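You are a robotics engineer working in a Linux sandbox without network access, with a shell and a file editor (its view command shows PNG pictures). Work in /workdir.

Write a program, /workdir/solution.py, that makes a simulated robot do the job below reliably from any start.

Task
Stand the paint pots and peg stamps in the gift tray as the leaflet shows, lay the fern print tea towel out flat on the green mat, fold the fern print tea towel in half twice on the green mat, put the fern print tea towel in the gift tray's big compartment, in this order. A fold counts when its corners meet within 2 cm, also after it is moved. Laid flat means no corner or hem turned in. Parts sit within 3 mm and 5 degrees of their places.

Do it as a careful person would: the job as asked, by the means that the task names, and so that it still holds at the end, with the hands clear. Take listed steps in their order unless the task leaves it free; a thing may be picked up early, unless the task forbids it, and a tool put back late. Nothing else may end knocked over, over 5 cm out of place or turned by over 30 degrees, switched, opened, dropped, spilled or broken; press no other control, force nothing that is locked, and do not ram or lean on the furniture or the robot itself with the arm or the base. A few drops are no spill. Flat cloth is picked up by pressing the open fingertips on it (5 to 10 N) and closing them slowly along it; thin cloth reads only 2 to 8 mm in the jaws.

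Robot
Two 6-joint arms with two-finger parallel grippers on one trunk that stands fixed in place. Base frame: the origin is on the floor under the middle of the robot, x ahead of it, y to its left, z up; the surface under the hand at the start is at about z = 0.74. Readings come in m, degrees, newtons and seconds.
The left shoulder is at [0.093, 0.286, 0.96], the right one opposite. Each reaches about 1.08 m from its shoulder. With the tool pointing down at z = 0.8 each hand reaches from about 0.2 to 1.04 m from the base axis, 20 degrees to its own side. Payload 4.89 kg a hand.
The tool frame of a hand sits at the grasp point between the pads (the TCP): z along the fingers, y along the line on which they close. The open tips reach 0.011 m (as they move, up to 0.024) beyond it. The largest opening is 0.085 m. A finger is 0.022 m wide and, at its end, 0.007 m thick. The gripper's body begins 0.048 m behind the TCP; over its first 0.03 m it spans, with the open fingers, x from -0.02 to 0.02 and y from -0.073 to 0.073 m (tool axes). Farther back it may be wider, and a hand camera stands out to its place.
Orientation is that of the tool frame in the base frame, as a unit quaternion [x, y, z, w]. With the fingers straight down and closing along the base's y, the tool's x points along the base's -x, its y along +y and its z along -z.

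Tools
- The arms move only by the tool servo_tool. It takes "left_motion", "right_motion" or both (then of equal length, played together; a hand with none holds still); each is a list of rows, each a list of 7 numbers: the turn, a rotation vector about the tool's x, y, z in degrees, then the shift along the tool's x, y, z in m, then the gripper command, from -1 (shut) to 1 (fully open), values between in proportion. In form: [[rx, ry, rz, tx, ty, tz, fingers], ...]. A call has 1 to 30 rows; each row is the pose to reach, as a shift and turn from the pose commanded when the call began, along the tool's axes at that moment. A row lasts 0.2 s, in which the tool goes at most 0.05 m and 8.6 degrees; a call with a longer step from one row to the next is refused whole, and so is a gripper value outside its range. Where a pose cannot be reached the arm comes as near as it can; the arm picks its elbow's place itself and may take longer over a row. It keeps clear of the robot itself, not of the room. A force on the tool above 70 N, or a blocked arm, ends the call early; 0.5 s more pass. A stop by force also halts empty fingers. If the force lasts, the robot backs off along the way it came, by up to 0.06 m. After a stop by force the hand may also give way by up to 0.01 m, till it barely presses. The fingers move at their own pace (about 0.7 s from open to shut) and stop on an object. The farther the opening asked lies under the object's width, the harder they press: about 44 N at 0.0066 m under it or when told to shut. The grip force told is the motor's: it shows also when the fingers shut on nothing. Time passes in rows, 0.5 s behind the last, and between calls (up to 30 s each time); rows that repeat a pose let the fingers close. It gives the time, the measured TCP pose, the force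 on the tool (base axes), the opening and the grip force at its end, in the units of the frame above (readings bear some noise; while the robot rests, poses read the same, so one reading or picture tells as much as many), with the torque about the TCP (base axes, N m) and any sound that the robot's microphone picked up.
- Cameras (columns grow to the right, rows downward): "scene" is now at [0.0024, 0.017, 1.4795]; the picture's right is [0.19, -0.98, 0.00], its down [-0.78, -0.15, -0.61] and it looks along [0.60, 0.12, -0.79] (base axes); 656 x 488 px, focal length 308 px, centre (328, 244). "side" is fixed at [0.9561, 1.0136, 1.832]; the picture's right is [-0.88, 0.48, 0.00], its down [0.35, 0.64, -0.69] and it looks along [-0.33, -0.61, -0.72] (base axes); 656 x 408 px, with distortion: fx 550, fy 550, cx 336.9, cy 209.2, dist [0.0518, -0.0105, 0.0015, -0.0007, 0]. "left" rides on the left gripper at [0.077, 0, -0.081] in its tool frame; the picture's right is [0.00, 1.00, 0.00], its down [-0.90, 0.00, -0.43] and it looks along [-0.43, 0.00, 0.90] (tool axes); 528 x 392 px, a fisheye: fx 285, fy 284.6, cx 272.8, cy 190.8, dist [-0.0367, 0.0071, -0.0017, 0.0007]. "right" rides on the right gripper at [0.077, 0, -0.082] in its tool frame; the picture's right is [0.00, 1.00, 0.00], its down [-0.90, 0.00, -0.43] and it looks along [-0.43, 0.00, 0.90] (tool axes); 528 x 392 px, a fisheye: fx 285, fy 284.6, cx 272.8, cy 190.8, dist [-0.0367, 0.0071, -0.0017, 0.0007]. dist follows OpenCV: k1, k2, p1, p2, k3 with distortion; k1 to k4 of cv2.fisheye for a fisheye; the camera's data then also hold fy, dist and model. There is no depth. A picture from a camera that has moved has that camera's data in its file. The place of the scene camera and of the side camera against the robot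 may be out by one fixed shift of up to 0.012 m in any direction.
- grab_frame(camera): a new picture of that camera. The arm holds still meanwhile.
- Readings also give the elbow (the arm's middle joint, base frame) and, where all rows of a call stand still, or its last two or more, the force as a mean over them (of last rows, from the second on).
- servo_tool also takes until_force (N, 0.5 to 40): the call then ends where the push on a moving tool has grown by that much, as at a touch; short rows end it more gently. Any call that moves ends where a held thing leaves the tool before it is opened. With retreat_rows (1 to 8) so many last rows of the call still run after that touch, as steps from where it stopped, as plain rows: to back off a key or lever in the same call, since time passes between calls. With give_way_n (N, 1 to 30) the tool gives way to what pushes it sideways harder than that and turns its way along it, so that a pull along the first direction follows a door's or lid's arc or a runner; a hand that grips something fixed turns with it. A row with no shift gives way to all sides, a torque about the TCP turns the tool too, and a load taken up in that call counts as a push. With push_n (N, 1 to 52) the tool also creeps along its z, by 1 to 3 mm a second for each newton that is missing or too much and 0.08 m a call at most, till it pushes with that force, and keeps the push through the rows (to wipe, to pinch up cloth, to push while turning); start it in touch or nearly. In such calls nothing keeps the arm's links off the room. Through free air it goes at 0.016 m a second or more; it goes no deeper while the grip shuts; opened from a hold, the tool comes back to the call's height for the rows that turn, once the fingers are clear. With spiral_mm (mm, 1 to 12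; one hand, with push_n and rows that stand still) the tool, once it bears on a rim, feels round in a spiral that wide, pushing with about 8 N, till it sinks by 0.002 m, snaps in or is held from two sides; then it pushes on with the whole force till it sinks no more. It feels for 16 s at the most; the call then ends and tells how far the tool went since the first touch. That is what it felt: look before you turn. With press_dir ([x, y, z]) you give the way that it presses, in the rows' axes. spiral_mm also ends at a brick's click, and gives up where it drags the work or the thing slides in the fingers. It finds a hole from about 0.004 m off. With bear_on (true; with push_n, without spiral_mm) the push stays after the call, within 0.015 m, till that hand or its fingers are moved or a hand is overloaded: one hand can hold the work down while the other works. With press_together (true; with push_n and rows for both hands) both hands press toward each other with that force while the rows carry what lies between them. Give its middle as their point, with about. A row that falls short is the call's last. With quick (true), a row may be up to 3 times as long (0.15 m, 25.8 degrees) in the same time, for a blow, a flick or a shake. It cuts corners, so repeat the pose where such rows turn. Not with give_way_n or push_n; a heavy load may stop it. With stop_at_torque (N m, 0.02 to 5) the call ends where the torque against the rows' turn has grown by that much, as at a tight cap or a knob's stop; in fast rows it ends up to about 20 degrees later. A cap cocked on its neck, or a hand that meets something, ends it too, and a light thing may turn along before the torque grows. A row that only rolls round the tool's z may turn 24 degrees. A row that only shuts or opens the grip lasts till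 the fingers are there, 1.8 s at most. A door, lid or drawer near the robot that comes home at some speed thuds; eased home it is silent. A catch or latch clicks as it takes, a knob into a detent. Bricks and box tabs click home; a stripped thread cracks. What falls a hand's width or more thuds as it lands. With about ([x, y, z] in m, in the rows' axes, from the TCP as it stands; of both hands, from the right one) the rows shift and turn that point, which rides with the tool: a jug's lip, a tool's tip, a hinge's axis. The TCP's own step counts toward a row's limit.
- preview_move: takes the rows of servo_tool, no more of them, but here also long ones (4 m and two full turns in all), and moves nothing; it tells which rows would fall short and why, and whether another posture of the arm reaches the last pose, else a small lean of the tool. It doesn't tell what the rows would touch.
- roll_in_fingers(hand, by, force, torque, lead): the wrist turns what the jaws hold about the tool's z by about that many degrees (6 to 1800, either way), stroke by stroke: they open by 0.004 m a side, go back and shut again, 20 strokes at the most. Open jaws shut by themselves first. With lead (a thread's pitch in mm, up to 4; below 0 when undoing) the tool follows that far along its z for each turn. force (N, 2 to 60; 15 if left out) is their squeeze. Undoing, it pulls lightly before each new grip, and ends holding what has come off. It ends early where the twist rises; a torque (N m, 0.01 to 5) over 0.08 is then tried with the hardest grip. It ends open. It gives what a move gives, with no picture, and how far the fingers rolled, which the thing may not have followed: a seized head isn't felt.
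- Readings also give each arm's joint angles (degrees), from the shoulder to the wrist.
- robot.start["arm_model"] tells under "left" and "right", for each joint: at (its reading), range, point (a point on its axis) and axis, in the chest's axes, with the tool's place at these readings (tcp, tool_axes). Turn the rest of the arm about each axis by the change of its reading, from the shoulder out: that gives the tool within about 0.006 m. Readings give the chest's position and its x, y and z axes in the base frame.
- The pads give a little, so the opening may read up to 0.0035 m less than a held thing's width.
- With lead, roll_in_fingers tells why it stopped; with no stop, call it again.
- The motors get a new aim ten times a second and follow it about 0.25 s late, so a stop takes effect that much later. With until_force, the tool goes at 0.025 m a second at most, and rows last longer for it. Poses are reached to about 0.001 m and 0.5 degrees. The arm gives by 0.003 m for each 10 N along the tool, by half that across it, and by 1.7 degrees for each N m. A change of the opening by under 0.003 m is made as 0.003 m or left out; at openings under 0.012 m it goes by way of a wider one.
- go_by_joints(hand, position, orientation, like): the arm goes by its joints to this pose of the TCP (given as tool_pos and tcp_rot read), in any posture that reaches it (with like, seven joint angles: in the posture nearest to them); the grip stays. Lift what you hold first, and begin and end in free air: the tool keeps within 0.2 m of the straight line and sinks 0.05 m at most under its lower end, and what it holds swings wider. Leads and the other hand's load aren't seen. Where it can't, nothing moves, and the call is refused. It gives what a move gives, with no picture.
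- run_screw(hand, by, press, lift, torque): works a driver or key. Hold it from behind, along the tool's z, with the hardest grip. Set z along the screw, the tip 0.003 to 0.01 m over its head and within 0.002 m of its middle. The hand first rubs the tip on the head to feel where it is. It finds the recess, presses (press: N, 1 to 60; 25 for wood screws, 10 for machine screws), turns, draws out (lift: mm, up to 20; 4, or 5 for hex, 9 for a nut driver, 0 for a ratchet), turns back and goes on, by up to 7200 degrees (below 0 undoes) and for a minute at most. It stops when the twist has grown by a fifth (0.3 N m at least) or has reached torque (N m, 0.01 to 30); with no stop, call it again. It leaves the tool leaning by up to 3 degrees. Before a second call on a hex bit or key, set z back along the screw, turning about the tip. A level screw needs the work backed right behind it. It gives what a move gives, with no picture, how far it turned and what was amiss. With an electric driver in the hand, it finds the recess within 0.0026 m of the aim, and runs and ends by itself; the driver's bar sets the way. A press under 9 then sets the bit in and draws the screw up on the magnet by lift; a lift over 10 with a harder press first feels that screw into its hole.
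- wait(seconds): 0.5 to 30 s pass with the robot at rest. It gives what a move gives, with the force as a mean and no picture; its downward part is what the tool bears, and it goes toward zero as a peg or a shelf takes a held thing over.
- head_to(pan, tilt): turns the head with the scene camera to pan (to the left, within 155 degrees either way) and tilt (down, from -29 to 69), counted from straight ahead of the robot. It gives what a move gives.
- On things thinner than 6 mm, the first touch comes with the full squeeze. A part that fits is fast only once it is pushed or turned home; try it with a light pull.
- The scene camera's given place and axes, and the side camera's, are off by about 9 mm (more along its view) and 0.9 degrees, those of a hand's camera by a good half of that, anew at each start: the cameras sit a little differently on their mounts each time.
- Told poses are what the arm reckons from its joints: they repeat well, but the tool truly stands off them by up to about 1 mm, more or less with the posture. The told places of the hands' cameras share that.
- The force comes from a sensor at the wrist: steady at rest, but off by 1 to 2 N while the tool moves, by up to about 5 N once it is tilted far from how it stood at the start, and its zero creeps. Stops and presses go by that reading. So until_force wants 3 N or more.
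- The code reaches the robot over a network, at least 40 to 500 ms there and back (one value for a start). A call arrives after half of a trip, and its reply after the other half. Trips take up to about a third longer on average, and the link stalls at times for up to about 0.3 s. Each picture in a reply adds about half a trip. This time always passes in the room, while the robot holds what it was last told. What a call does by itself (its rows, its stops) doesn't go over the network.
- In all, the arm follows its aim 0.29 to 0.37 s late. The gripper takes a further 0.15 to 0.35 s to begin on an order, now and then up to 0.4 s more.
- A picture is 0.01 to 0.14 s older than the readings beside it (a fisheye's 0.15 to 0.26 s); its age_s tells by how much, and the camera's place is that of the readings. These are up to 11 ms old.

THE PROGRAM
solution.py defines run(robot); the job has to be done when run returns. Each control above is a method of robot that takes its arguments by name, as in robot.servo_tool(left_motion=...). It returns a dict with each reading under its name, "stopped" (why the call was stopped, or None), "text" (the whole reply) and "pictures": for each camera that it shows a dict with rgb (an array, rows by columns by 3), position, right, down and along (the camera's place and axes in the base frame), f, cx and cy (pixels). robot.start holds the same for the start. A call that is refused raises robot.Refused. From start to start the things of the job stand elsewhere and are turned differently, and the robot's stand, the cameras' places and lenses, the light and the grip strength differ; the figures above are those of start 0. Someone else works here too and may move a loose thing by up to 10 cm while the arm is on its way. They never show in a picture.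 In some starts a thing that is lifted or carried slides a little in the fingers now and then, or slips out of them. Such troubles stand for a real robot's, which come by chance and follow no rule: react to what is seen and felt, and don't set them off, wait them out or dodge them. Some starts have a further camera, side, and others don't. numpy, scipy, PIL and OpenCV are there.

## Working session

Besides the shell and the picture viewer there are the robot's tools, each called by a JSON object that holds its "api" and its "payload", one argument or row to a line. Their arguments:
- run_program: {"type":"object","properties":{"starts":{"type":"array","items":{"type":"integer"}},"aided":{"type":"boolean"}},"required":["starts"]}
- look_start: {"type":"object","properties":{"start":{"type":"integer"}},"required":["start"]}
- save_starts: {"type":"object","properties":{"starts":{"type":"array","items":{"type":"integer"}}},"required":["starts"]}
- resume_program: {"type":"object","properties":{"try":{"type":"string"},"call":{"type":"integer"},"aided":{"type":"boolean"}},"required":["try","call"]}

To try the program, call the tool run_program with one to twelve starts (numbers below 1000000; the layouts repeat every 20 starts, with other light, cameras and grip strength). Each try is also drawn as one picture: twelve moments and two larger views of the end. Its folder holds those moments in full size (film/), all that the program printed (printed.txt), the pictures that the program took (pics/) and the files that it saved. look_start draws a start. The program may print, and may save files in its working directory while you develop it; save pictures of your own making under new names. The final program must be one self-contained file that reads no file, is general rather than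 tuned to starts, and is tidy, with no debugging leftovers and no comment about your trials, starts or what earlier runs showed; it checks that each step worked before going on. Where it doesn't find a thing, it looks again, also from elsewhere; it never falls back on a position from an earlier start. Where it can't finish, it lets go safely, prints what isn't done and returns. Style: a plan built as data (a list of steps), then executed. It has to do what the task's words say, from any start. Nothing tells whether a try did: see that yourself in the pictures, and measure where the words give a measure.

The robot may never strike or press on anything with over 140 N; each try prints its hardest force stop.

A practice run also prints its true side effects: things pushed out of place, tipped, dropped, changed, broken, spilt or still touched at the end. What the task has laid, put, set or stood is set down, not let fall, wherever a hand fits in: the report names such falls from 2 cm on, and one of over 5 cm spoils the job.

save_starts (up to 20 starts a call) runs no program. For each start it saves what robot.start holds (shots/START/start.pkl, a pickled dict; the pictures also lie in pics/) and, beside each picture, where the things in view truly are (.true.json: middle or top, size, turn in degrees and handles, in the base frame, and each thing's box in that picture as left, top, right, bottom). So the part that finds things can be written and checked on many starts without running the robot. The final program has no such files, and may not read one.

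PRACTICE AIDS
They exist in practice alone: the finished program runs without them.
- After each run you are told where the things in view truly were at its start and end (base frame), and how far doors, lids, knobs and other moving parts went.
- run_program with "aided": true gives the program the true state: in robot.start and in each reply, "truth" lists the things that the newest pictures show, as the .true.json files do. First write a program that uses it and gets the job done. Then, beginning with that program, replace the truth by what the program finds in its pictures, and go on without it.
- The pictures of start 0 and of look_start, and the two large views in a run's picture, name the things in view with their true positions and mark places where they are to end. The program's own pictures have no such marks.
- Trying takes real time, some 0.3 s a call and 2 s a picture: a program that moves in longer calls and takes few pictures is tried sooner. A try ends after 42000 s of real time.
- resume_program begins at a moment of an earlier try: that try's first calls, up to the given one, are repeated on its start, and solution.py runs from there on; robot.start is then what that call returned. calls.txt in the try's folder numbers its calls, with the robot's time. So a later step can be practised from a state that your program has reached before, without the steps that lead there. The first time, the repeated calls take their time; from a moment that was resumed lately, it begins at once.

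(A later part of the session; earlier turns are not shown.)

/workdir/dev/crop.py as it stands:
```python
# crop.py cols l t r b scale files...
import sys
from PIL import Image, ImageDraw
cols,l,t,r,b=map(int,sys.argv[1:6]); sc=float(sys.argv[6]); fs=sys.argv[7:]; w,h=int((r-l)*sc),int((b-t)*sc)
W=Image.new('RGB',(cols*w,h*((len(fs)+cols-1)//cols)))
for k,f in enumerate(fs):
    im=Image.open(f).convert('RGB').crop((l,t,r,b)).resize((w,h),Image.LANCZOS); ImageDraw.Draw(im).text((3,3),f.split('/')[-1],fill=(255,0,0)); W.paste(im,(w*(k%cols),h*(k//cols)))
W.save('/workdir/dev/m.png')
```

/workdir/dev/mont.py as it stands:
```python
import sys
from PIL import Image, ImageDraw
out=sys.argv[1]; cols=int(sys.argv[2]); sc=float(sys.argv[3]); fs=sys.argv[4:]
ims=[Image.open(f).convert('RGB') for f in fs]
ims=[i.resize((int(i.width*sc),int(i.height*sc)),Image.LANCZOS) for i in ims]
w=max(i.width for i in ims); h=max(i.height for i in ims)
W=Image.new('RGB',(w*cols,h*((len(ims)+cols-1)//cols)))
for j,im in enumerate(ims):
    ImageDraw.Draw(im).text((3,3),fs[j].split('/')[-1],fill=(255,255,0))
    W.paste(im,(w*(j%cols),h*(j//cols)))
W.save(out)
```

```bash
cd /workdir; cat src/a_head.py src/c_rig.py src/i_towel.py src/z_dev.py src/z_dev2.py
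```

```text
"""Packs the gift set: stands the pots and stamps in the tray, then spreads, folds and adds the towel.

Lengths are in metres and angles in degrees, in the robot's base frame.
"""
import functools

import cv2
import numpy as np
from scipy import ndimage
from scipy.optimize import least_squares
from scipy.sparse import coo_matrix, csgraph
from scipy.spatial.transform import Rotation

HANDS = ("left", "right")
UP = np.array([0.0, 0.0, 1.0])
TABLE = 0.74  # height of the table top
WIDE = 0.085  # the largest opening


class Trouble(Exception):
    """A step didn't work out."""


# ---------------------------------------------------------------- geometry

def turn(axis, degrees):
    return Rotation.from_euler(axis, degrees, degrees=True).as_matrix()


def tool(yaw=0.0, pitch=0.0, roll=0.0):
    """Tool axes: fingers down and camera toward the robot at zero; pitch swings the tips away from the camera."""
    return turn("z", yaw) @ turn("y", -pitch) @ turn("x", roll) @ np.diag([-1.0, 1.0, -1.0])


def yaw_of(axes):
    return float(np.degrees(np.arctan2(-axes[0, 1], axes[1, 1])))


def swivel(axes):
    """The yaw that the tool has once it is swung upright about the base's y."""
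    return yaw_of(turn("y", np.degrees(np.arctan2(axes[0, 2], -axes[2, 2]))) @ axes)


def between(first, last, share):
    """Tool axes part of the way from first to last, turning by way of zero yaw, where the wrist has room."""
    yaws = yaw_of(first), yaw_of(last)
    lean, last_lean = turn("z", -yaws[0]) @ first, turn("z", -yaws[1]) @ last
    change = Rotation.from_matrix(lean.T @ last_lean).as_rotvec()
    return turn("z", yaws[0] + share * (yaws[1] - yaws[0])) @ lean @ Rotation.from_rotvec(share * change).as_matrix()


def unit(v):
    v = np.asarray(v, float)
    return v / max(np.linalg.norm(v), 1e-12)


def heading(v):
    return float(np.degrees(np.arctan2(v[1], v[0])))


def direction(degrees):
    return np.array([np.cos(np.radians(degrees)), np.sin(np.radians(degrees))])


def left_of(v):
    return np.array([-v[1], v[0]])


def wrap(degrees, period=360.0):
    return (degrees + period / 2) % period - period / 2


def at(xy, z):
    xy = np.asarray(xy, float)[..., :2]
    return np.concatenate([xy, np.broadcast_to(z, xy.shape[:-1])[..., None]], -1)


def distance(a, b):
    return float(np.linalg.norm(np.asarray(a) - np.asarray(b)))


def tip_reach(width):
    """How far the fingertips stand beyond the TCP at an opening."""
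    return float(np.interp(width, [0.02, 0.03, 0.04, 0.06, WIDE], [0.0235, 0.023, 0.0218, 0.018, 0.0101]))


# ---------------------------------------------------------------- the robot

class Arm:
    """Kinematics of one arm, to tell beforehand which poses it reaches."""

    def __init__(self, model, chest):
        self.chest = np.array(chest, float)
        self.moving = [i for i, axis in enumerate(model["axis"]) if np.any(axis)]
        self.zero = np.array(model["at"], float)[self.moving]
        self.limits = np.array(model["range"], float)[self.moving]
        self.points = np.array(model["point"], float)[self.moving]
        self.axes = np.array([unit(model["axis"][i]) for i in self.moving])
        self.tcp = np.array(model["tcp"], float)
        self.tool_axes = Rotation.from_matrix(np.array(model["tool_axes"], float).T).as_matrix()

    def forward(self, angles):
        turns = Rotation.from_rotvec(self.axes * (angles - self.zero)[:, None], degrees=True).as_matrix()
        axes, shift, joints, lines = np.eye(3), self.chest, [], []
        for point, axis, step in zip(self.points, self.axes, turns):
            joints.append(axes @ point + shift)
            lines.append(axes @ axis)
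            axes = axes @ step
            shift = joints[-1] - axes @ point
        return axes @ self.tcp + shift, axes @ self.tool_axes, np.array(joints), np.array(lines)

    def solve(self, place, axes, seed):
        """Joint angles for a pose in the posture of seed, or None."""
        angles = np.array(seed, float)
        for _ in range(60):
            tcp, tool_axes, joints, lines = self.forward(angles)
            error = np.r_[place - tcp, 0.3 * Rotation.from_matrix(axes @ tool_axes.T).as_rotvec()]
            if np.linalg.norm(error) < 3e-4:
                return angles
            jacobian = np.r_[np.cross(lines, tcp - joints).T, 0.3 * lines.T]
            step = np.degrees(np.linalg.solve(jacobian.T @ jacobian + 1e-4 * np.eye(6), jacobian.T @ error))
            angles += step * min(1.0, 20 / np.abs(step).max())
        return None

    def room(self, angles):
        """Degrees left before a joint's end, a stretched elbow or a straight wrist."""
        if angles is None:
            return -90.0
        ends = np.minimum(angles - self.limits[:, 0], self.limits[:, 1] - angles).min()
        return float(min(ends, angles[2] - 12, angles[4] - 15, 165 - angles[4]))


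class Rig:
    """Moves the hands to poses in the base frame and takes pictures."""

    def __init__(self, robot):
        self.robot = robot
        self.reading = robot.start
        self.arms = {h: Arm(robot.start["arm_model"][h], robot.start["chest position"]) for h in HANDS}
        self.aim = {h: self.pose(h) for h in HANDS}
        self.opening = {h: WIDE for h in HANDS}
        self.mount = {h: np.zeros(6) for h in HANDS}
        self.balance = {h: np.ones(3) for h in HANDS}

    def pose(self, hand):
        return (np.array(self.reading[hand + "_tool_pos"], float),
                Rotation.from_quat(self.reading[hand + "_tcp_rot"]).as_matrix())

    def width(self, hand):
        return self.reading[hand + "_grip_width"]

    def force(self, hand):
        return np.array(self.reading[hand + "_wrist_force"], float)

    def joints(self, hand):
        return np.array(self.reading[hand + "_joint angles"], float)[self.arms[hand].moving]

    def room(self, hand, place, axes):
        arm = self.arms[hand]
        return arm.room(arm.solve(np.asarray(place, float), axes, arm.zero))

    def picture(self, hand):
        picture = Picture(self.robot.grab_frame(camera=hand)["pictures"][hand], self.mount[hand], self.balance[hand])
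        picture.hide_gripper(*self.pose(hand), self.width(hand))
        return picture

    def play(self, tracks, **options):
        """Sends each hand through its list of (place, axes, opening); gives why it stopped, or None."""
        length = max(len(track) for track in tracks.values())
        tracks = {h: track + track[-1:] * (length - len(track)) for h, track in tracks.items()}
        for first in range(0, length, 30):
            motions = {}
            for hand, track in tracks.items():
                origin, frame = self.aim[hand]
                motions[hand + "_motion"] = [
                    np.r_[Rotation.from_matrix(frame.T @ axes).as_rotvec(degrees=True), frame.T @ (place - origin),
                          np.clip(2 * opening / WIDE - 1, -1, 1)].tolist()
                    for place, axes, opening in track[first:first + 30]]
            try:
                self.reading = self.robot.servo_tool(**motions, **options)
            except self.robot.Refused as refusal:
                raise Trouble(f"a move was refused ({refusal})") from refusal
            stopped = self.reading["stopped"]
            for hand, track in tracks.items():
                place, axes, self.opening[hand] = track[first:first + 30][-1]
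                if not stopped and "push_n" not in options and distance(self.pose(hand)[0], place) > 0.012:
                    stopped = "fell short"
            for hand, track in tracks.items():
                self.follow(hand, *track[first:first + 30][-1][:2], bool(stopped or "push_n" in options))
            if stopped:
                return stopped
        return None

    def follow(self, hand, place, axes, cut_short):
        """Keeps the record of the commanded pose, from which rows count, in line with the readings."""
        now, now_axes = self.pose(hand)
        twist = Rotation.from_matrix(axes.T @ now_axes).as_rotvec()
        twist_share = 1.0 if np.linalg.norm(twist) > np.radians(1.2) else 0.0 if cut_short else 0.25
        share = 1.0 if cut_short or distance(now, place) > 0.002 else 0.25
        self.aim[hand] = (place + share * (now - place), axes @ Rotation.from_rotvec(twist_share * twist).as_matrix())

    def track(self, hand, poses, step=0.045, rows=1):
        """Rows along straight legs through (place, axes, opening) poses; None keeps a value."""
        (place, axes), opening, track = self.aim[hand], self.opening[hand], []
        for pose in poses:
            pose = tuple(pose) + (None,) * (3 - len(pose))
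            goal = place if pose[0] is None else np.asarray(pose[0], float)
            goal_axes = axes if pose[1] is None else pose[1]
            opening = opening if pose[2] is None else pose[2]
            angle = 10 * Rotation.from_matrix(axes.T @ between(axes, goal_axes, 0.1)).magnitude()
            count = int(max(rows, np.ceil(distance(goal, place) / step), np.ceil(angle / 0.135)))
            track += [(place + (goal - place) * k / count, between(axes, goal_axes, k / count), opening)
                      for k in range(1, count + 1)]
            place, axes = goal, goal_axes
        return track

    def go(self, hand, *poses, step=0.045, rest=0, **options):
        """Moves one hand through the poses and rests for some rows."""
        track = self.track(hand, poses, step)
        return self.play({hand: track + track[-1:] * rest}, **options)

    def grip(self, hand, opening):
        return self.go(hand, (None, None, opening))

    def rise(self, hand, z, **options):
        place = self.aim[hand][0]
        return self.go(hand, (at(place, z),), **options) if place[2] < z - 0.001 else None

    def move(self, step=0.045, rest=0, options=None, **goals):
        """Moves the hands together, each to a (place, axes, opening), and rests for some rows."""
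        rows = max(len(self.track(h, [goal], step)) for h, goal in goals.items())
        tracks = {h: self.track(h, [goal], step, rows) for h, goal in goals.items()}
        return self.play({h: t + t[-1:] * rest for h, t in tracks.items()}, **(options or {}))


# ---------------------------------------------------------------- seeing the towel

LONG, SHORT = 0.434, 0.295  # the towel's sides
PACE = 0.002  # spacing of an outline's points


def towel_mask(picture, chart, mat):
    """Where a picture shows the towel on a chart of the table top, and where it shows anything at all."""
    colour = chart.view(picture, smooth(picture, 0.6), TABLE)
    seen = chart.view(picture, picture.clear.astype(np.float32), TABLE) > 0.99
    red, green, blue = np.moveaxis(colour, -1, 0)
    on_mat = (np.abs(mat.local(chart.points)) < mat.half - 0.003).all(-1)
    bare = is_mat(colour) & (blue < 0.885 * green)
    level = np.median(green[bare & on_mat & seen]) if (bare & on_mat & seen).any() else 80.0
    white = (green > 0.95 * level) & (red > 0.88 * green) & (red < 1.14 * green) & (blue > 0.82 * green) & (blue < 1.08 * green)
    teal = (red < 0.9 * green) & (blue > 0.885 * green) & (green > 0.8 * level)
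    brown = (red > 1.1 * green) & (red < 1.8 * green) & (blue + 0.36 * red > 1.21 * green) & (blue < 0.9 * green) & (green > 0.6 * level)
    cloth = np.where(on_mat, ~bare & (colour.max(-1) > 0.4 * level), white | teal | brown) & seen
    labels, count = ndimage.label(opened(closed(opened(cloth, 1), 1), 2))
    pieces = 1 + np.flatnonzero(ndimage.sum(white & on_mat, labels, 1 + np.arange(count)) * chart.cell ** 2 > 0.001)
    return ndimage.binary_fill_holes(np.isin(labels, pieces)), seen


def resample(ring):
    """A closed line with its points evenly spaced."""
    ring = np.r_[ring, ring[:1]]
    steps = np.r_[0, np.cumsum(np.linalg.norm(np.diff(ring[:, :2], axis=0), axis=1))]
    marks = np.linspace(0, steps[-1], int(steps[-1] / PACE), endpoint=False)
    return np.stack([np.interp(marks, steps, column) for column in ring.T], -1)


def fit_line(points):
    """Middle, direction (from the first point to the last) and scatter of the line through points."""
    middle = points.mean(0)
    way = np.linalg.svd(points - middle, full_matrices=False)[2][0]
    way = way * np.sign(way @ (points[-1] - points[0]) + 1e-12)
    return middle, way, float(np.std((points - middle) @ left_of(way)))


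def crossing(line, other):
    """Where two lines, each given by a point and a direction, meet."""
    return line[0] + line[1] * ((other[0] - line[0]) @ left_of(other[1])) / (line[1] @ left_of(other[1]))


def signed_depth(mask):
    """How many cells each cell lies inside a mask's edge; below zero outside."""
    depth = ndimage.distance_transform_edt(mask) - ndimage.distance_transform_edt(~mask)
    return depth - 0.5 * np.sign(depth)


class Corner:
    """A bend of the outline: its tip, the ways along both edges, and how unlike a bare corner of the towel it is."""

    def __init__(self, outline, index):
        self.index = index
        arcs = [outline.arc(index + way * 4, index + way * 20) for way in (1, -1)]
        (first, ahead, scatter), (second, behind, other_scatter) = (fit_line(arc[:, :2]) for arc in arcs)
        self.edges = {1: ahead, -1: behind}
        self.angle = (heading(behind) - heading(ahead)) % 360
        self.inward = direction(heading(ahead) + self.angle / 2)
        self.tip = outline.points[index]
        if 25 < self.angle < 155:
            self.tip = crossing((first, ahead), (second, behind))
        self.height = max(float(np.mean(arc[:, 2])) for arc in arcs)
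        self.flaw = (abs(self.angle - 90) / 15 + max(self.height - 0.003, 0) / 0.008 + max(scatter, other_scatter) / 0.002
                     + max(distance(self.tip, outline.points[index]) - 0.004, 0) / 0.005)


class Outline:
    """The towel's outline from above, anticlockwise, with the height of the edge from its shift between views."""

    def __init__(self, pictures, mat):
        chart = self.chart = Chart(mat.centre, mat.half + [0.028, 0.07], 0.0012)
        masks, seen = (np.array(layers) for layers in zip(*(towel_mask(p, chart, mat) for p in pictures)))
        self.mask = ndimage.binary_fill_holes(largest(2 * masks.sum(0) >= np.maximum(seen.sum(0), 1)))
        if self.mask.sum() * chart.cell ** 2 < 0.004:
            raise Trouble("the towel isn't to be seen")
        ring = max(cv2.findContours(self.mask.astype(np.uint8), cv2.RETR_EXTERNAL, cv2.CHAIN_APPROX_NONE)[0], key=len)[::-1, 0]
        ring = resample(ndimage.gaussian_filter1d(chart.point(ring), 1.5, axis=0, mode="wrap"))
        tangents = np.roll(ring, -2, 0) - np.roll(ring, 2, 0)
        normals = tangents[:, ::-1] * [1, -1] / np.maximum(np.linalg.norm(tangents, axis=1, keepdims=True), 1e-9)
        cells = chart.index(ring)[:, ::-1].T
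        shifts, slopes, weights = [], [], []
        for picture, mask, clear in zip(pictures, masks, seen):
            shifts.append(ndimage.map_coordinates(signed_depth(mask), cells, order=1, mode="nearest") * chart.cell)
            slopes.append(((ring - picture.place[:2]) * normals).sum(1) / (picture.place[2] - TABLE))
            margin = chart.lookup(ndimage.distance_transform_edt(clear), ring) * chart.cell
            weights.append(margin > np.abs(shifts[-1]) + 0.004)
        shifts, slopes, weights = np.array(shifts), np.array(slopes), np.array(weights) + 1e-6
        shift, slope = (np.average(values, axis=0, weights=weights) for values in (shifts, slopes))
        moments = [ndimage.gaussian_filter1d((weights * (slopes - slope) * values).sum(0), 2, mode="wrap")
                   for values in (shifts - shift, slopes - slope)]
        heights = np.clip(moments[0] / (moments[1] + 0.003), 0, 0.06)
        ring = resample(np.c_[ring + normals * (shift - heights * slope)[:, None], heights])
        self.points, self.heights = ring[:, :2], ring[:, 2]
        self.area = cv2.contourArea(self.points.astype(np.float32))
        self.centre = chart.points[self.mask].mean(0)
        self.corners = self.find_corners()

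    def arc(self, first, last):
        """The points from one index to another, with their heights."""
        indices = np.arange(first, last, 1 if last > first else -1) % len(self.points)
        return np.c_[self.points[indices], self.heights[indices]]

    def find_corners(self):
        """The convex bends, the most corner-like first."""
        ahead, behind = (np.roll(self.points, way, 0) - self.points for way in (-8, 8))
        bend = ahead[:, 0] * behind[:, 1] - ahead[:, 1] * behind[:, 0]
        angles = np.degrees(np.arctan2(bend, (ahead * behind).sum(1))) % 360
        peaks = np.flatnonzero((angles == ndimage.minimum_filter1d(angles, 13, mode="wrap")) & (angles < 150))
        return sorted((Corner(self, index) for index in peaks), key=lambda corner: corner.flaw)

    def frame(self):
        """The four points, anticlockwise, where the lines along the sides of a roughly rectangular outline meet."""
        box = cv2.boxPoints(cv2.minAreaRect(self.points.astype(np.float32))).astype(float)
        box = sorted(box, key=lambda point: heading(point - box.mean(0)))
        lines = []
        for first, last in zip(box, np.roll(box, -1, 0)):
            along, inward = ((self.points - first) @ way for way in (unit(last - first), left_of(unit(last - first))))
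            side = self.points[(np.abs(along / distance(first, last) - 0.5) < 0.42) & (inward < 0.04)]
            lines.append(fit_line(side if len(side) > 10 else np.array([first, last])))
        return np.array([crossing(lines[k - 1], lines[k]) for k in range(4)])

    def sides(self):
        """The lengths of the frame's sides, the shortest first."""
        frame = self.frame()
        return np.sort(np.linalg.norm(frame - np.roll(frame, 1, 0), axis=1))

    def gaps(self):
        """How far the outline stays from each point of the frame."""
        return np.linalg.norm(self.points - self.frame()[:, None], axis=2).min(1)

    def edge_toward(self, corner, point):
        """The way round (1 or -1) by which a straight edge runs from a corner to a point, or 0."""
        count = int(0.65 * distance(corner.tip, point) / PACE)
        for way in (1, -1):
            _, along, scatter = fit_line(self.arc(corner.index + 4 * way, corner.index + count * way)[:, :2])
            if scatter < 0.006 and along @ unit(point - corner.tip) > 0.9:
                return way
        return 0

    def corner_near(self, point):
        return min(self.corners, key=lambda corner: distance(corner.tip, point))

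    def shift(self, picture, spot, mat):
        """How far the outline around a spot is off in a closer picture; None if it doesn't fit there."""
        chart = Chart(spot, 0.2, 0.001)
        mask, seen = towel_mask(picture, chart, mat)
        points = picture.on_plane(picture.project(at(self.points, TABLE + self.heights)), TABLE)
        margin = ndimage.distance_transform_edt(np.pad(seen, 1))[1:-1, 1:-1] * chart.cell
        points = points[chart.lookup(margin, points) > 0.012]
        if len(points) < 20 or not mask.any():
            return None
        weights = np.exp(-np.linalg.norm(points - spot, axis=1) / 0.06)
        depths = signed_depth(mask) * chart.cell

        def gaps(shift):
            return ndimage.map_coordinates(depths, chart.index(points + shift)[:, ::-1].T, order=1, mode="nearest")

        shift = least_squares(lambda s: np.r_[weights * gaps(s), 0.1 * s], np.zeros(2), x_scale=0.01, loss="soft_l1", f_scale=0.001).x
        return shift if np.average(np.abs(gaps(shift)), weights=weights) < 0.008 and np.linalg.norm(shift) < 0.015 else None


# ======== development hooks
import json as _json, time as _time, pickle as _pickle
np.set_printoptions(precision=1, suppress=True, linewidth=200)
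_log = open('log.txt', 'w')
TRUTH = {}
_state = dict(n=0, calls=0, t0=_time.time())
def log(*a):
    print(f"[{_state.get('t', 0):6.1f} c{_state['calls']}]", *a, file=_log, flush=True)
class Spy:
    def __init__(self, robot):
        self._r = robot; self.start = robot.start; self.Refused = robot.Refused; self.note(robot.start)
    def note(self, rep):
        tr = rep.get('truth') or []
        for t in (tr['things'] if isinstance(tr, dict) else tr): TRUTH[t['name']] = t
        if 't' in rep: _state['t'] = rep['t']
    def __getattr__(self, name):
        f = getattr(self._r, name)
        def call(**k):
            rep = f(**k); _state['calls'] += 1; self.note(rep); self.last = rep
            if rep.get('stopped') or 'spiral_mm' in k or 'ound' in rep.get('text', ''):
                hands = [h for h in HANDS if h + '_motion' in k]
                log('   stop:', str(rep.get('stopped')).split('; the commanded')[0].replace('the force on the tool changed by as much as was asked', 'touch')[:300], [l for l in rep['text'].split('\n') if 'ound' in l or 'spiral' in l or 'felt' in l][:2] if not rep.get('stopped') else '',
                    *[(np.round(rep[h + '_tool_pos'], 4).tolist(), rep[h + '_wrist_force'], rep[h + '_grip_width']) for h in hands])
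            return rep
        return call
_picture = Rig.picture
def _spy_picture(self, hand):
    p = _picture(self, hand); d = self.robot.last['pictures'][hand]
    _state['n'] += 1; name = f"p{_state['n']:03d}_{hand}"; p.name = name
    cv2.imwrite(name + '.png', p.rgb[..., ::-1])
    j = {k: (v.tolist() if hasattr(v, 'tolist') else v) for k, v in d.items() if k != 'rgb'}
    j.update(tcp=self.pose(hand)[0].tolist(), tcp_axes=self.pose(hand)[1].tolist(), width=self.width(hand), mount=self.mount[hand].tolist(), balance=self.balance[hand].tolist(), truth=TRUTH)
    _json.dump(j, open(name + '.json', 'w')); log('   pic', name)
    return p
Rig.picture = _spy_picture
def true_of(name):
    for n, t in TRUTH.items():
        if n.split()[0] == name.split()[0] and n.split()[-1] == name.split()[-1]: return t
def show(v):
    if isinstance(v, Part):
        t = true_of(v.name); e = f" err {(v.centre - t['centre']) * 1000} tilt {t['tilt']}" if t else ''
        return f"<{v.name} {'L%d' % heading(v.axis) if v.lying else 'S' if v.axis[2] > 0 else 'UPSIDE'} {np.round(v.centre * 1000)}{e}>"
    if isinstance(v, Picture): return getattr(v, 'name', 'pic')
    if isinstance(v, np.ndarray): return str(v * 1000) if v.ndim == 1 and v.size < 7 else f'arr{v.shape}'
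    if isinstance(v, (list, tuple)): return '(' + ', '.join(show(x) for x in v[:8]) + ')'
    if isinstance(v, float): return f'{v:.4g}'
    return str(v)[:100] if isinstance(v, (str, int, bool, np.bool_, type(None), dict)) else type(v).__name__
def trace(cls, *names):
    for n in names:
        def wrapper(self, *a, _f=getattr(cls, n), _n=n, **k):
            log(_n, show(a))
            try: r = _f(self, *a, **k)
            except Trouble as e: log(_n, 'TROUBLE', e); raise
            if r is not None: log('  ', _n, '->', show(r))
            return r
        setattr(cls, n, wrapper)
def draw_outline(o, pictures, name, marks=()):
    ims = [o.chart.view(p, p.rgb, TABLE) for p in pictures]
    im = np.ascontiguousarray(ims[0][..., ::-1]).copy()
    clear = o.chart.view(pictures[0], pictures[0].clear.astype(np.float32), TABLE) > 0.99
    for p, i in list(zip(pictures, ims))[1:]:
        c = o.chart.view(p, p.clear.astype(np.float32), TABLE) > 0.99
        im[c & ~clear] = i[..., ::-1][c & ~clear]; clear |= c
    im = np.ascontiguousarray(im.transpose(1, 0, 2)[::-1, ::-1]); H, W = im.shape[:2]
    def px(p):
        c = o.chart.index(p); return int(round(W - 1 - c[1])), int(round(H - 1 - c[0]))
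    for p, h in zip(o.points, o.heights):
        cv2.circle(im, px(p), 1, (255, 0, 0) if h < 0.004 else (0, 255, 255) if h < 0.008 else (0, 128, 255) if h < 0.015 else (0, 0, 255), -1)
    for c in o.corners:
        if c.flaw < 5:
            cv2.circle(im, px(c.tip), 3, (255, 0, 255), -1)
            cv2.putText(im, f'{c.flaw:.1f}', px(c.tip - 0.012 * c.inward), 0, 0.5, (255, 255, 255), 1, cv2.LINE_AA)
    t = TRUTH.get('fern print tea towel')
    for k, c in enumerate(t['own_corners'] if t else []):
        cv2.drawMarker(im, px(np.array(c[:2])), (0, 0, 0), cv2.MARKER_TILTED_CROSS, 9, 1)
        cv2.putText(im, f"{'abcd'[k]}{(c[2] - .74) * 1000:.0f}", px(np.array(c[:2]) + [-0.012, 0]), 0, 0.45, (0, 0, 160), 1, cv2.LINE_AA)
    for m in marks: cv2.drawMarker(im, px(m), (0, 0, 255), cv2.MARKER_CROSS, 12, 2)
    cv2.putText(im, f'area {o.area / LONG / SHORT:.2f}', (W - 110, 14), 0, 0.5, (0, 0, 0), 1, cv2.LINE_AA)
    cv2.imwrite(name, im)
def towel_truth():
    t = TRUTH.get('fern print tea towel')
    if not t: return ''
    C = np.array(t['own_corners'])
    return f"T {np.round(C * 1000).astype(int).tolist()} open {t['lies_open']} top {t['top_z']} sides {np.round(np.linalg.norm(C - np.roll(C, -1, 0), axis=1) * 1000).astype(int).tolist()}"
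_outline_init = Outline.__init__
def _spy_outline(self, pictures, mat):
    _outline_init(self, pictures, mat); _state['o'] = _state.get('o', 0) + 1; _state['outline'] = self
    name = f"o{_state['o']:02d}"; draw_outline(self, pictures, name + '.png')
    _json.dump(dict(pics=[p.name for p in pictures], mat=[mat.centre.tolist(), mat.yaw, mat.half.tolist()]), open(name + '.json', 'w'))
    log(name, f'area {self.area / LONG / SHORT:.2f}', [round(c.flaw, 1) for c in self.corners[:4]], np.round(np.array(cv2.minAreaRect(self.points.astype(np.float32))[1]) * 1000), towel_truth())
Outline.__init__ = _spy_outline
trace(Cloth, 'trail', 'lay_out', 'smooth_out', 'put_down')
_shift = Outline.shift
def _spy_shift(self, *a):
    r = _shift(self, *a); log('   shift', None if r is None else r * 1000); return r
Outline.shift = _spy_shift
def nearest_corner(rig, hand):
    t = TRUTH.get('fern print tea towel')
    if not t: return ''
    p, a = rig.pose(hand); C = (np.array(t['own_corners']) - p) @ a * 1000 - [0, 0, 23.5]; k = np.linalg.norm(C, axis=1).argmin()
    return f"{'abcd'[k]} {C[k].round().astype(int).tolist()}"
_pinch = Cloth.pinch
def _spy_pinch(self, grips):
    name = f"o{_state['o']:02d}.png"; im = cv2.imread(name); o = _state['outline']; H, W = im.shape[:2]
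    def px(p):
        c = o.chart.index(p); return int(round(W - 1 - c[1])), int(round(H - 1 - c[0]))
    for hand, grip in grips.items():
        for s in (-1, 1):
            m = grip.start + s * (grip.span / 2 + 0.003) * grip.along
            cv2.line(im, px(m - 0.011 * left_of(grip.along)), px(m + 0.011 * left_of(grip.along)), (0, 160, 0) if hand == 'left' else (160, 0, 160), 3)
    cv2.imwrite(name, im); t = _state['t']
    try: _pinch(self, grips)
    finally:
        if TRUTH: self.rig.picture(sorted(grips)[0])
        for hand, grip in grips.items(): log('pinch', hand, grip.spot * 1000, 'yaw %.0f' % yaw_of(self.rig.aim[hand][1]), 'tilt %.0f' % np.degrees(np.arccos(min(1, -self.rig.aim[hand][1][2, 2]))), 'w', self.rig.width(hand), 'took %.0f' % (_state['t'] - t), nearest_corner(self.rig, hand))
Cloth.pinch = _spy_pinch
_stretch = Cloth.stretch
def _spy_stretch(self, longest):
    d = distance(self.tips('left'), self.tips('right')); _stretch(self, longest)
    log('stretch %.3f -> %.3f of %.3f' % (d, distance(self.tips('left'), self.tips('right')), longest), [self.rig.width(h) for h in HANDS], [nearest_corner(self.rig, h) for h in HANDS] if TRUTH and snap(self.rig) is None else '')
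Cloth.stretch = _spy_stretch
_check = Cloth.check
def _spy_check(self, stopped):
    try: _check(self, stopped)
    except Trouble as e: log('   CHECK', e, {h: (self.rig.width(h), (self.rig.pose(h)[0] * 1000).round().tolist()) for h in self.held}, str(stopped)[:80]); raise
Cloth.check = _spy_check
def guarded(f):
    def run(robot):
        import traceback
        try: f(robot)
        except Exception: log(traceback.format_exc()); print('CRASH', traceback.format_exc().strip().split('\n')[-1])
        print('t', _state.get('t'), 'real', round(_time.time() - _state['t0']))
    return run
def snap(rig, cam='scene', note=None):
    rgb = rig.robot.grab_frame(camera=cam)['pictures'][cam]['rgb']; _state['s'] = _state.get('s', 0) + 1
    cv2.imwrite(f"s{_state['s']:02d}.png", np.ascontiguousarray(rgb[..., ::-1]))
    if note is not None: log(f"s{_state['s']:02d}", note, towel_truth())
def fold_truth():
    t = TRUTH.get('fern print tea towel')
    if not t: return ''
    C = np.array(t['own_corners']); d = lambda i, j: int(round(distance(C[i], C[j]) * 1000))
    return f"ab {d(0, 1)} cd {d(2, 3)} bc {d(1, 2)} da {d(3, 0)} ac {d(0, 2)} bd {d(1, 3)}"
def corner_text():
    t = TRUTH.get('fern print tea towel')
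    if not t: return ''
    C = np.round(np.array(t['own_corners']) * 1000).astype(int) - [0, 0, 740]
    return ' '.join(f"{k}({c[0]},{c[1]},{c[2]})" for k, c in zip('abcd', C))
def spy_swings(*cams):
    _swing, _release = Cloth.swing, Cloth.release
    def note(self, what):
        for cam in cams: snap(self.rig, cam)
        log(f"s{_state['s']:02d}", what, 'tip', (self.tips('left') - TABLE * UP) * 1000, [round(self.rig.width(h) * 1000, 1) for h in HANDS], corner_text())
    def swing(self, *a, **k): _swing(self, *a, **k); note(self, 'swing')
    def release(self, *a, **k): _release(self, *a, **k); note(self, 'release')
    Cloth.swing, Cloth.release = swing, release
```

```bash
cd /workdir; cat runs/044_start0/log.txt | cut -c1-260 | tail -40; ls runs/044_start0; ls runs/044_start0/* | head -80
```

```text
[ 295.9 c0] resumed 032_start0:141 295.9 set()
[ 298.2 c2]    pic p001_left
[ 300.6 c4]    pic p002_left
[ 303.1 c6]    pic p003_left
[ 303.1 c6] o01 area 0.98 [0.2, 0.6, 0.8, 1.1] [293. 439.] T [[410, -147, 741], [413, 285, 741], [698, 285, 742], [695, -149, 742]] open 0.98 top 0.752 sides [432, 285, 434, 285]
[ 307.3 c8]    pic p004_left
[ 307.3 c8]    shift [0.6 0.7]
[ 311.2 c10]    pic p005_right
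[ 311.2 c10]    shift [0.5 1.5]
[ 325.1 c15]    pic p006_left
[ 325.1 c15] pinch left [557.  269.2] yaw -90 tilt 0 w 0.004 took 22 b [17, -102, 0]
[ 325.1 c15] pinch right [ 556.5 -131. ] yaw 90 tilt 0 w 0.0032 took 22 d [19, -100, 0]
[ 325.1 c16] s01 shut [4.0, 3.2] a103/-218 b102/216 c103/218 d100/-219
[ 328.1 c18] s02 hung [4.0, 2.9] a105/-217 b103/214 c102/219 d105/-213
[ 333.2 c21] s03 beyond [4.0, 2.9] a104/-218 b103/214 c103/219 d106/-214
[ 339.3 c24] s04 tail [4.0, 2.9] a105/-218 b103/215 c102/220 d101/-218
[ 351.4 c30]    pic p007_left
[ 353.9 c32]    pic p008_left
[ 356.3 c34]    pic p009_left
[ 356.3 c34] o02 area 0.49 [0.4, 0.6, 0.7, 0.9] [150. 441.] T [[494, -164, 742], [403, 259, 741], [404, 264, 741], [498, -164, 741]] open 0.49 top 0.756 sides [433, 5, 438, 4]
[ 356.3 c34] ab 433 cd 438 bc 5 da 4 ac 437 bd 434 [135.6 152.4 431.9 437.5] a(494,-164,2) b(403,259,1) c(404,264,1) d(498,-164,1)
[ 362.6 c36]    pic p010_left
[ 362.6 c36]    shift [-1.8 -2.2]
[ 366.2 c38]    pic p011_right
[ 366.2 c38]    shift [0.9 0.1]
[ 375.7 c43]    pic p012_left
[ 375.7 c43] pinch left [560.3  73.1] yaw -165 tilt 12 w 0.0036 took 19 b [-95, -176, 22]
[ 375.7 c43] pinch right [462.8  47.9] yaw 15 tilt 12 w 0.004 took 19 a [29, -170, -4]
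[ 375.7 c44] s05 shut [3.6, 4.0] a171/-74 b174/-53 c185/-46 d172/-71
[ 379.3 c46] s06 hung [3.6, 4.0] a169/-86 b175/-32 c191/-18 d172/-81
[ 387.8 c50] s07 beyond [3.6, 4.0] a169/-88 b174/-34 c191/-19 d173/-83
[ 394.1 c53] s08 tail [3.6, 3.6] a159/-92 b176/-51 c186/-46 d162/-90
[ 406.0 c59]    pic p013_left
[ 408.4 c61]    pic p014_left
[ 410.8 c63]    pic p015_left
[ 410.8 c63] o03 area 0.28 [0.3, 1.4, 1.5, 3.3] [183. 223.] T [[436, -91, 744], [418, -50, 744], [408, -45, 741], [433, -89, 744]] open 0.28 top 0.768 sides [45, 12, 51, 4]
[ 410.8 c63] ab 45 cd 51 bc 12 da 4 ac 54 bd 42 [154.1 179.2 198.1 224.7] a(436,-91,4) b(418,-50,4) c(408,-45,1) d(433,-89,4)
calls.txt
film
film.png
log.txt
o01.json
o01.png
o02.json
o02.png
o03.json
o03.png
p001_left.json
p001_left.png
p002_left.json
p002_left.png
p003_left.json
p003_left.png
p004_left.json
p004_left.png
p005_right.json
p005_right.png
p006_left.json
p006_left.png
p007_left.json
p007_left.png
p008_left.json
p008_left.png
p009_left.json
p009_left.png
p010_left.json
p010_left.png
p011_right.json
p011_right.png
p012_left.json
p012_left.png
p013_left.json
p013_left.png
p014_left.json
p014_left.png
p015_left.json
p015_left.png
pics
printed.txt
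s01.png
s02.png
s03.png
s04.png
s05.png
s06.png
s07.png
s08.png
solution.py
runs/044_start0/calls.txt
runs/044_start0/film.png
runs/044_start0/log.txt
runs/044_start0/o01.json
runs/044_start0/o01.png
runs/044_start0/o02.json
runs/044_start0/o02.png
runs/044_start0/o03.json
runs/044_start0/o03.png
runs/044_start0/p001_left.json
runs/044_start0/p001_left.png
runs/044_start0/p002_left.json
runs/044_start0/p002_left.png
runs/044_start0/p003_left.json
runs/044_start0/p003_left.png
runs/044_start0/p004_left.json
runs/044_start0/p004_left.png
runs/044_start0/p005_right.json
runs/044_start0/p005_right.png
runs/044_start0/p006_left.json
runs/044_start0/p006_left.png
runs/044_start0/p007_left.json
runs/044_start0/p007_left.png
runs/044_start0/p008_left.json
runs/044_start0/p008_left.png
runs/044_start0/p009_left.json
runs/044_start0/p009_left.png
runs/044_start0/p010_left.json
runs/044_start0/p010_left.png
runs/044_start0/p011_right.json
runs/044_start0/p011_right.png
runs/044_start0/p012_left.json
runs/044_start0/p012_left.png
runs/044_start0/p013_left.json
runs/044_start0/p013_left.png
runs/044_start0/p014_left.json
runs/044_start0/p014_left.png
runs/044_start0/p015_left.json
runs/044_start0/p015_left.png
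runs/044_start0/printed.txt
runs/044_start0/s01.png
runs/044_start0/s02.png
runs/044_start0/s03.png
runs/044_start0/s04.png
runs/044_start0/s05.png
runs/044_start0/s06.png
runs/044_start0/s07.png
runs/044_start0/s08.png
runs/044_start0/solution.py

runs/044_start0/film:
00_296s.png
01_311s.png
02_311s.png
03_328s.png
04_328s.png
05_347s.png
06_347s.png
07_366s.png
08_379s.png
09_401s.png
10_401s.png
11_411s.png

runs/044_start0/pics:
173_left.json
173_left.png
175_left.json
175_left.png
177_left.json
177_left.png
179_left.json
179_left.png
181_left.json
181_left.png
184_right.json
184_right.png
189_left.json
189_left.png
190_left.json
```

```bash
cd /workdir; ls -la --time-style=+%d_%H:%M exp | awk '{print $5,$6,$7}'; ls runs | tr '\n' ' '; ls dev
```

```text
  
4096 02_02:56 .
4096 01_18:21 ..
39990 02_03:25 _r.py
216 01_18:41 dbg.py
485 01_17:18 e1.py
1279 01_17:27 e2.py
993 01_17:25 e3.py
298 01_17:41 e4.py
1301 01_17:52 e5.py
513 01_19:08 parts1.py
2010 01_21:02 r1.py
1126 02_02:05 r10.py
1796 02_02:21 r11.py
3713 02_02:44 r12.py
2540 02_03:25 r13.py
925 01_21:22 r2.py
1728 01_21:25 r3.py
2282 01_22:29 r4.py
1347 01_23:11 r5.py
799 01_23:20 r6.py
1996 01_23:35 r7.py
969 01_23:45 r8.py
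200 02_01:38 r9.py
36617 02_02:56 res.json
37323 02_02:56 res.py
2520 01_17:56 survey.py
802 01_19:34 t1.py
1680 01_19:40 t2.py
260 01_20:30 t3.py
591 01_21:44 t4.py
1476 02_00:26 t5.py
002_start0 003_start4 004_start4 005_start4 006_start4 007_start4 008_start4 009_start4 010_start4 011_start4 012_start1 012_start11 012_start13 012_start17 012_start19 012_start8 013_start1 013_start17 014_start17 015_start0 015_start2 015_start3 015_start5 015_start7 015_start9 016_start10 016_start2 016_start6 016_start9 017_start0 017_start17 017_start18 017_start4 017_start7 017_start8 018_start28 018_start48 018_start68 018_start8 019_start0 019_start17 019_start18 019_start4 019_start7 019_start8 020_start0 020_start17 020_start18 020_start4 020_start7 020_start8 021_start0 021_start17 021_start18 021_start4 021_start7 021_start8 022_start7 023_start4 024_start4 025_start0 026_start0 026_start17 026_start18 026_start4 026_start7 026_start8 027_start7 028_start7 029_start7 030_start7 031_start7 032_start0 032_start1 032_start10 032_start13 032_start16 032_start18 032_start4 032_start6 032_start7 032_start8 033_start0 034_start0 035_start0 036_start0 037_start0 038_start0 039_start0 040_start0 041_start0 042_start0 043_start0 044_start0 cal.pkl
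col.py
common.py
corners.py
crop.py
l.sh
lib.py
m.png
m1.png
m2.png
m3.png
m4.png
mkres.py
mont.py
o
scenes_0.png
scenes_12.png
scenes_18.png
scenes_6.png
t_all.py
t_cal.py
t_col.py
t_frame.py
t_hole.py
t_hole2.py
t_mask.py
t_one.py
t_out.py
t_ov.py
t_part.py
t_pot.py
t_tray.py
t_x.py
t_zoom.py
tl.sh
truth.txt
ts.sh
x.sh
```

```bash
cd /workdir; python dev/mont.py dev/m.png 3 0.9 runs/044_start0/o01.png runs/044_start0/o02.png runs/044_start0/o03.png; python -c "
from PIL import Image; print(Image.open('/workdir/dev/m.png').size)"
```

```text
(1482, 326)
```

View /workdir/dev/m.png

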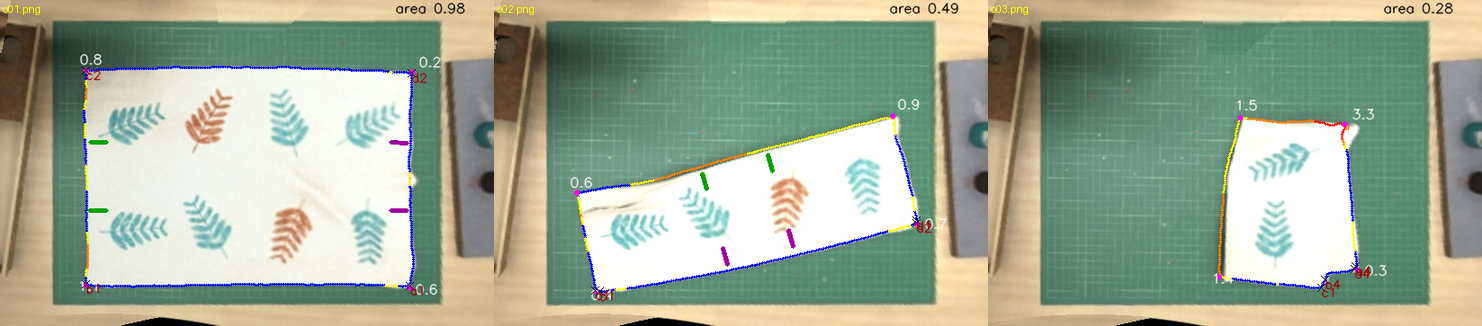

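```bash
cd /workdir; for f in r1 r2 r3 r4; do echo "== $f"; cut -c1-220 exp/$f.py; done
```

```text
== r1

def shake(cloth, offsets):
    rig = cloth.rig
    tracks = {h: [(rig.aim[h][0] + np.array(o), rig.aim[h][1], 0.0) for o in offsets] for h in HANDS}
    cloth.check(rig.play(tracks, quick=True))

@guarded
def run(robot):
    name, bench, rig, cloth = resumed(robot)
    Z = [0, 0, 0]
    if name.startswith('021_start4'):
        def rub(hand, spots, push=5):
            axes = tool(0)
            bench.travel(hand, cloth.touching(spots[0], axes, 0) + 0.02 * UP, axes, 0.0)
            rig.go(hand, (cloth.touching(spots[0], axes, 0) + 0.003 * UP,), step=0.005, until_force=4)
            rig.go(hand, (None,), rest=1, push_n=push)
            z = rig.aim[hand][0][2]
            rig.go(hand, *[(at(s, z),) for s in spots[1:]], step=0.008, push_n=push)
            rig.rise(hand, 0.85); rig.grip(hand, WIDE); snap(rig, hand, 'rub')
        snap(rig, 'left')
        C = np.array(TRUTH['fern print tea towel']['own_corners'])[:, :2]
        inw = unit(unit(C[0] - C[1]) + unit(C[2] - C[1])); tip = C[1] - 0.004 * inw
        rub('right', [tip, tip + 0.03 * inw])
        C2 = np.array(TRUTH['fern print tea towel']['own_corners'])[:, :2]
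        rub('right', [tip + 0.025 * inw, tip - 0.012 * inw])
        cloth.look('right')
        return
    rig.robot.head_to(pan=0, tilt=35)
    cloth.hoist(0.5); snap(rig, note='hoisted')
    shake(cloth, [[0, 0, 0.1], [0, 0, 0.1], [0, 0, -0.04], [0, 0, -0.04]] * 3 + [Z] * 4); snap(rig, note='vertical')
    shake(cloth, [[-0.07, 0, 0], [-0.07, 0, 0], [0.07, 0, 0], [0.07, 0, 0]] * 3 + [Z] * 8); snap(rig, note='horizontal')
    shake(cloth, [[0, 0, 0.1], [0, 0, -0.04]] * 5 + [Z] * 4); snap(rig, note='fast vertical')
    depth = SHORT - INSET; mat = bench.mat
    for ahead, height, step, rest in ((-0.27, 0.34, 0.03, 3), (-0.27, 0.25, 0.03, 0), (-0.14, 0.24, 0.025, 0), (0.085, 0.03, 0.025, 0), (0.13, 0.008, 0.015, 0)):
        cloth.swing(mat.point([ahead, 0]), height, step=step, rest=rest)
    snap(rig, note='laid')
    cloth.smooth_out(); cloth.look('left')
== r2

def corners():
    return np.array(TRUTH['fern print tea towel']['own_corners'])[:, :2]

@guarded
def run(robot):
    name, bench, rig, cloth = resumed(robot)
    snap(rig, 'left'); bench.park('left')
    _state['o'] = 0; cloth.look('right')
    C = corners(); along = unit(C[0] - C[1] + [0.0, 0.0]); along = unit(C[3] - C[2]); inw = unit(C[3] - C[0])
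    tip = C[0] - 0.435 * along - 0.003 * inw
    g = Grip(tip + 0.10 * along + INSET * inw, along, inw)
    cloth.pinch('right', g); snap(rig, 'right', 'pinched')
    rig.rise('right', 0.87); snap(rig, 'right', 'lifted')
    p = rig.aim['right'][0]
    rig.go('right', (p, tool(50)), rest=2); snap(rig, 'right', 'turned')
    rig.go('right', (p, tool(-50)), rest=2); snap(rig, 'right', 'turned')
    rig.go('right', (p, tool(0)), rest=2)
    rig.go('right', (at(p, REST),), step=0.02); snap(rig, 'right', 'down')
    cloth.release('right'); snap(rig, 'right', 'released')
== r3

def rel(rig, hand, k, note):
    snap(rig, hand, note)
    c = np.array(TRUTH['fern print tea towel']['own_corners'][k]); p, a = rig.pose(hand)
    log('      corner', 'abcd'[k], 'in tool', (a.T @ (c - p)) * 1000 - [0, 0, 23.5], 'w', rig.width(hand), 'F', rig.force(hand))

@guarded
def run(robot):
    name, bench, rig, cloth = resumed(robot)
    sp = Spreader(cloth); o = cloth.look('right')
    cost, grips, by_hem = min(sp.sequels(o, 'left'), key=lambda x: x[0]); g = grips['right']
    b = np.array(TRUTH['fern print tea towel']['own_corners'][1])
    log('b from spot', (b[:2] - g.spot) @ g.along, (b[:2] - g.spot) @ g.inward)
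    bar = cloth.tips('left')[:2] - g.spot
    cloth.pinch('right', g, wrap(heading(bar) - 90)); rel(rig, 'right', 1, 'pinched')
    cloth.hoist(0.5); rel(rig, 'right', 1, 'hoisted'); rel(rig, 'left', 0, 'hoisted')
    depth = SHORT - INSET; mat = bench.mat
    for ahead, height, step, rest in ((-0.27, 0.34, 0.03, 3), (-0.27, 0.25, 0.03, 0), (-0.14, 0.24, 0.025, 0), (0.085, 0.03, 0.025, 0), (0.13, 0.008, 0.015, 0)):
        cloth.swing(mat.point([ahead, 0]), height, step=step, rest=rest)
    rel(rig, 'right', 1, 'laid')
    spots = {h: cloth.tips(h)[:2] for h in HANDS}
    outward = {h: unit(spots[h] - spots[OTHER[h]]) for h in HANDS}
    rig.move(**{h: (cloth.touching(spots[h], rig.aim[h][1], 0.0) + 0.0005 * UP,) for h in HANDS}); rel(rig, 'right', 1, 'down')
    for opening in np.linspace(0, SPAN, 5)[1:]:
        rig.play({h: rig.track(h, [(cloth.touching(spots[h] + outward[h] * opening / 2, rig.aim[h][1], opening),), (None, None, opening)]) for h in HANDS})
        rel(rig, 'right', 1, 'open')
    cloth.release(*HANDS); rel(rig, 'right', 1, 'released')
    cloth.look('left')
== r4

def corners():
    return np.array(TRUTH['fern print tea towel']['own_corners'])
def trial(cloth, hand, spot, along, span, force, centred=True, steps=4, roll=0.0, note='', back=True):
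    rig = cloth.rig; along = unit(along); spot = np.array(spot)
    yaw = wrap(heading(along) + 90, 180)
    axes = tool(yaw)
    if roll: axes = Rotation.from_rotvec(at(left_of(along), 0) * np.radians(roll)).as_matrix() @ axes
    start = spot - along * span / 2 * (not centred)
    place = cloth.touching(start, axes, span)
    rig.go(hand, (place + 0.06 * UP, axes, span), (place + 0.02 * UP,), rest=1)
    snap(rig, hand); c0 = corners()
    rig.go(hand, (place + 0.0 * UP,), step=0.005, until_force=5)
    rig.go(hand, (None,), rest=1, push_n=force); z0 = rig.pose(hand)[0][2] - place[2]
    poses = []
    for share in np.linspace(0, 1, steps + 1)[1:]:
        poses += [(None, None, span * (1 - share))]
        poses += [(rig.aim[hand][0] + at(share * (spot - start), 0.0),)] * (not centred)
    rig.go(hand, *poses, push_n=force)
    F = rig.force(hand); z1 = rig.pose(hand)[0][2] - cloth.touching(spot, axes, 0)[2]
    down = rig.aim[hand][0]
    rig.go(hand, (down + 0.035 * UP,), step=0.01, rest=3); w = rig.width(hand)
    snap(rig, hand); c1 = corners(); snap(rig, 'scene')
    log('TRIAL', note, 'span', span, 'F', force, 'z %.1f %.1f' % (z0 * 1000, z1 * 1000), F, 'W', w, 'moved', np.round((c1 - c0) * 1000).astype(int).tolist())
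    if back:
        rig.go(hand, (cloth.touching(spot, axes, 0) + 0.003 * UP,), step=0.01, rest=1)
        rig.go(hand, *[(cloth.touching(spot + (start - spot) * s, axes, span * s) + 0.002 * UP, None, span * s) for s in (0.25, 0.5, 0.75, 1)], rest=2)
        rig.go(hand, (place + 0.06 * UP,))
    return w

@guarded
def run(robot):
    name, bench, rig, cloth = resumed(robot)
    bench.park('left')
    X, Y = np.array([1.0, 0]), np.array([0, 1.0])
    trial(cloth, 'right', [0.66, 0.085], X, 0.04, 10, note='inset30')
    trial(cloth, 'right', [0.66, 0.075], X, 0.04, 20, note='inset20')
    trial(cloth, 'right', [0.66, 0.075], X, 0.07, 10, note='wide')
    trial(cloth, 'right', [0.75, 0.055 + 0.033], Y, 0.04, 7, centred=False, note='edge')
    trial(cloth, 'right', [0.57, 0.055 + 0.033], Y, 0.04, 7, centred=False, roll=-6, note='edge roll')
```

```bash
cd /workdir; R=runs/044_start0; python dev/mont.py dev/m.png 3 0.9 $R/s01.png $R/s03.png $R/s04.png $R/s05.png $R/s07.png $R/s08.png; python dev/crop.py 2 150 60 560 400 1.6 $R/s02.png $R/s06.png; cp dev/m.png dev/m2.png;  python dev/mont.py dev/m.png 3 0.9 $R/s01.png $R/s03.png $R/s04.png $R/s05.png $R/s07.png $R/s08.png
```

```text
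(no output)
```

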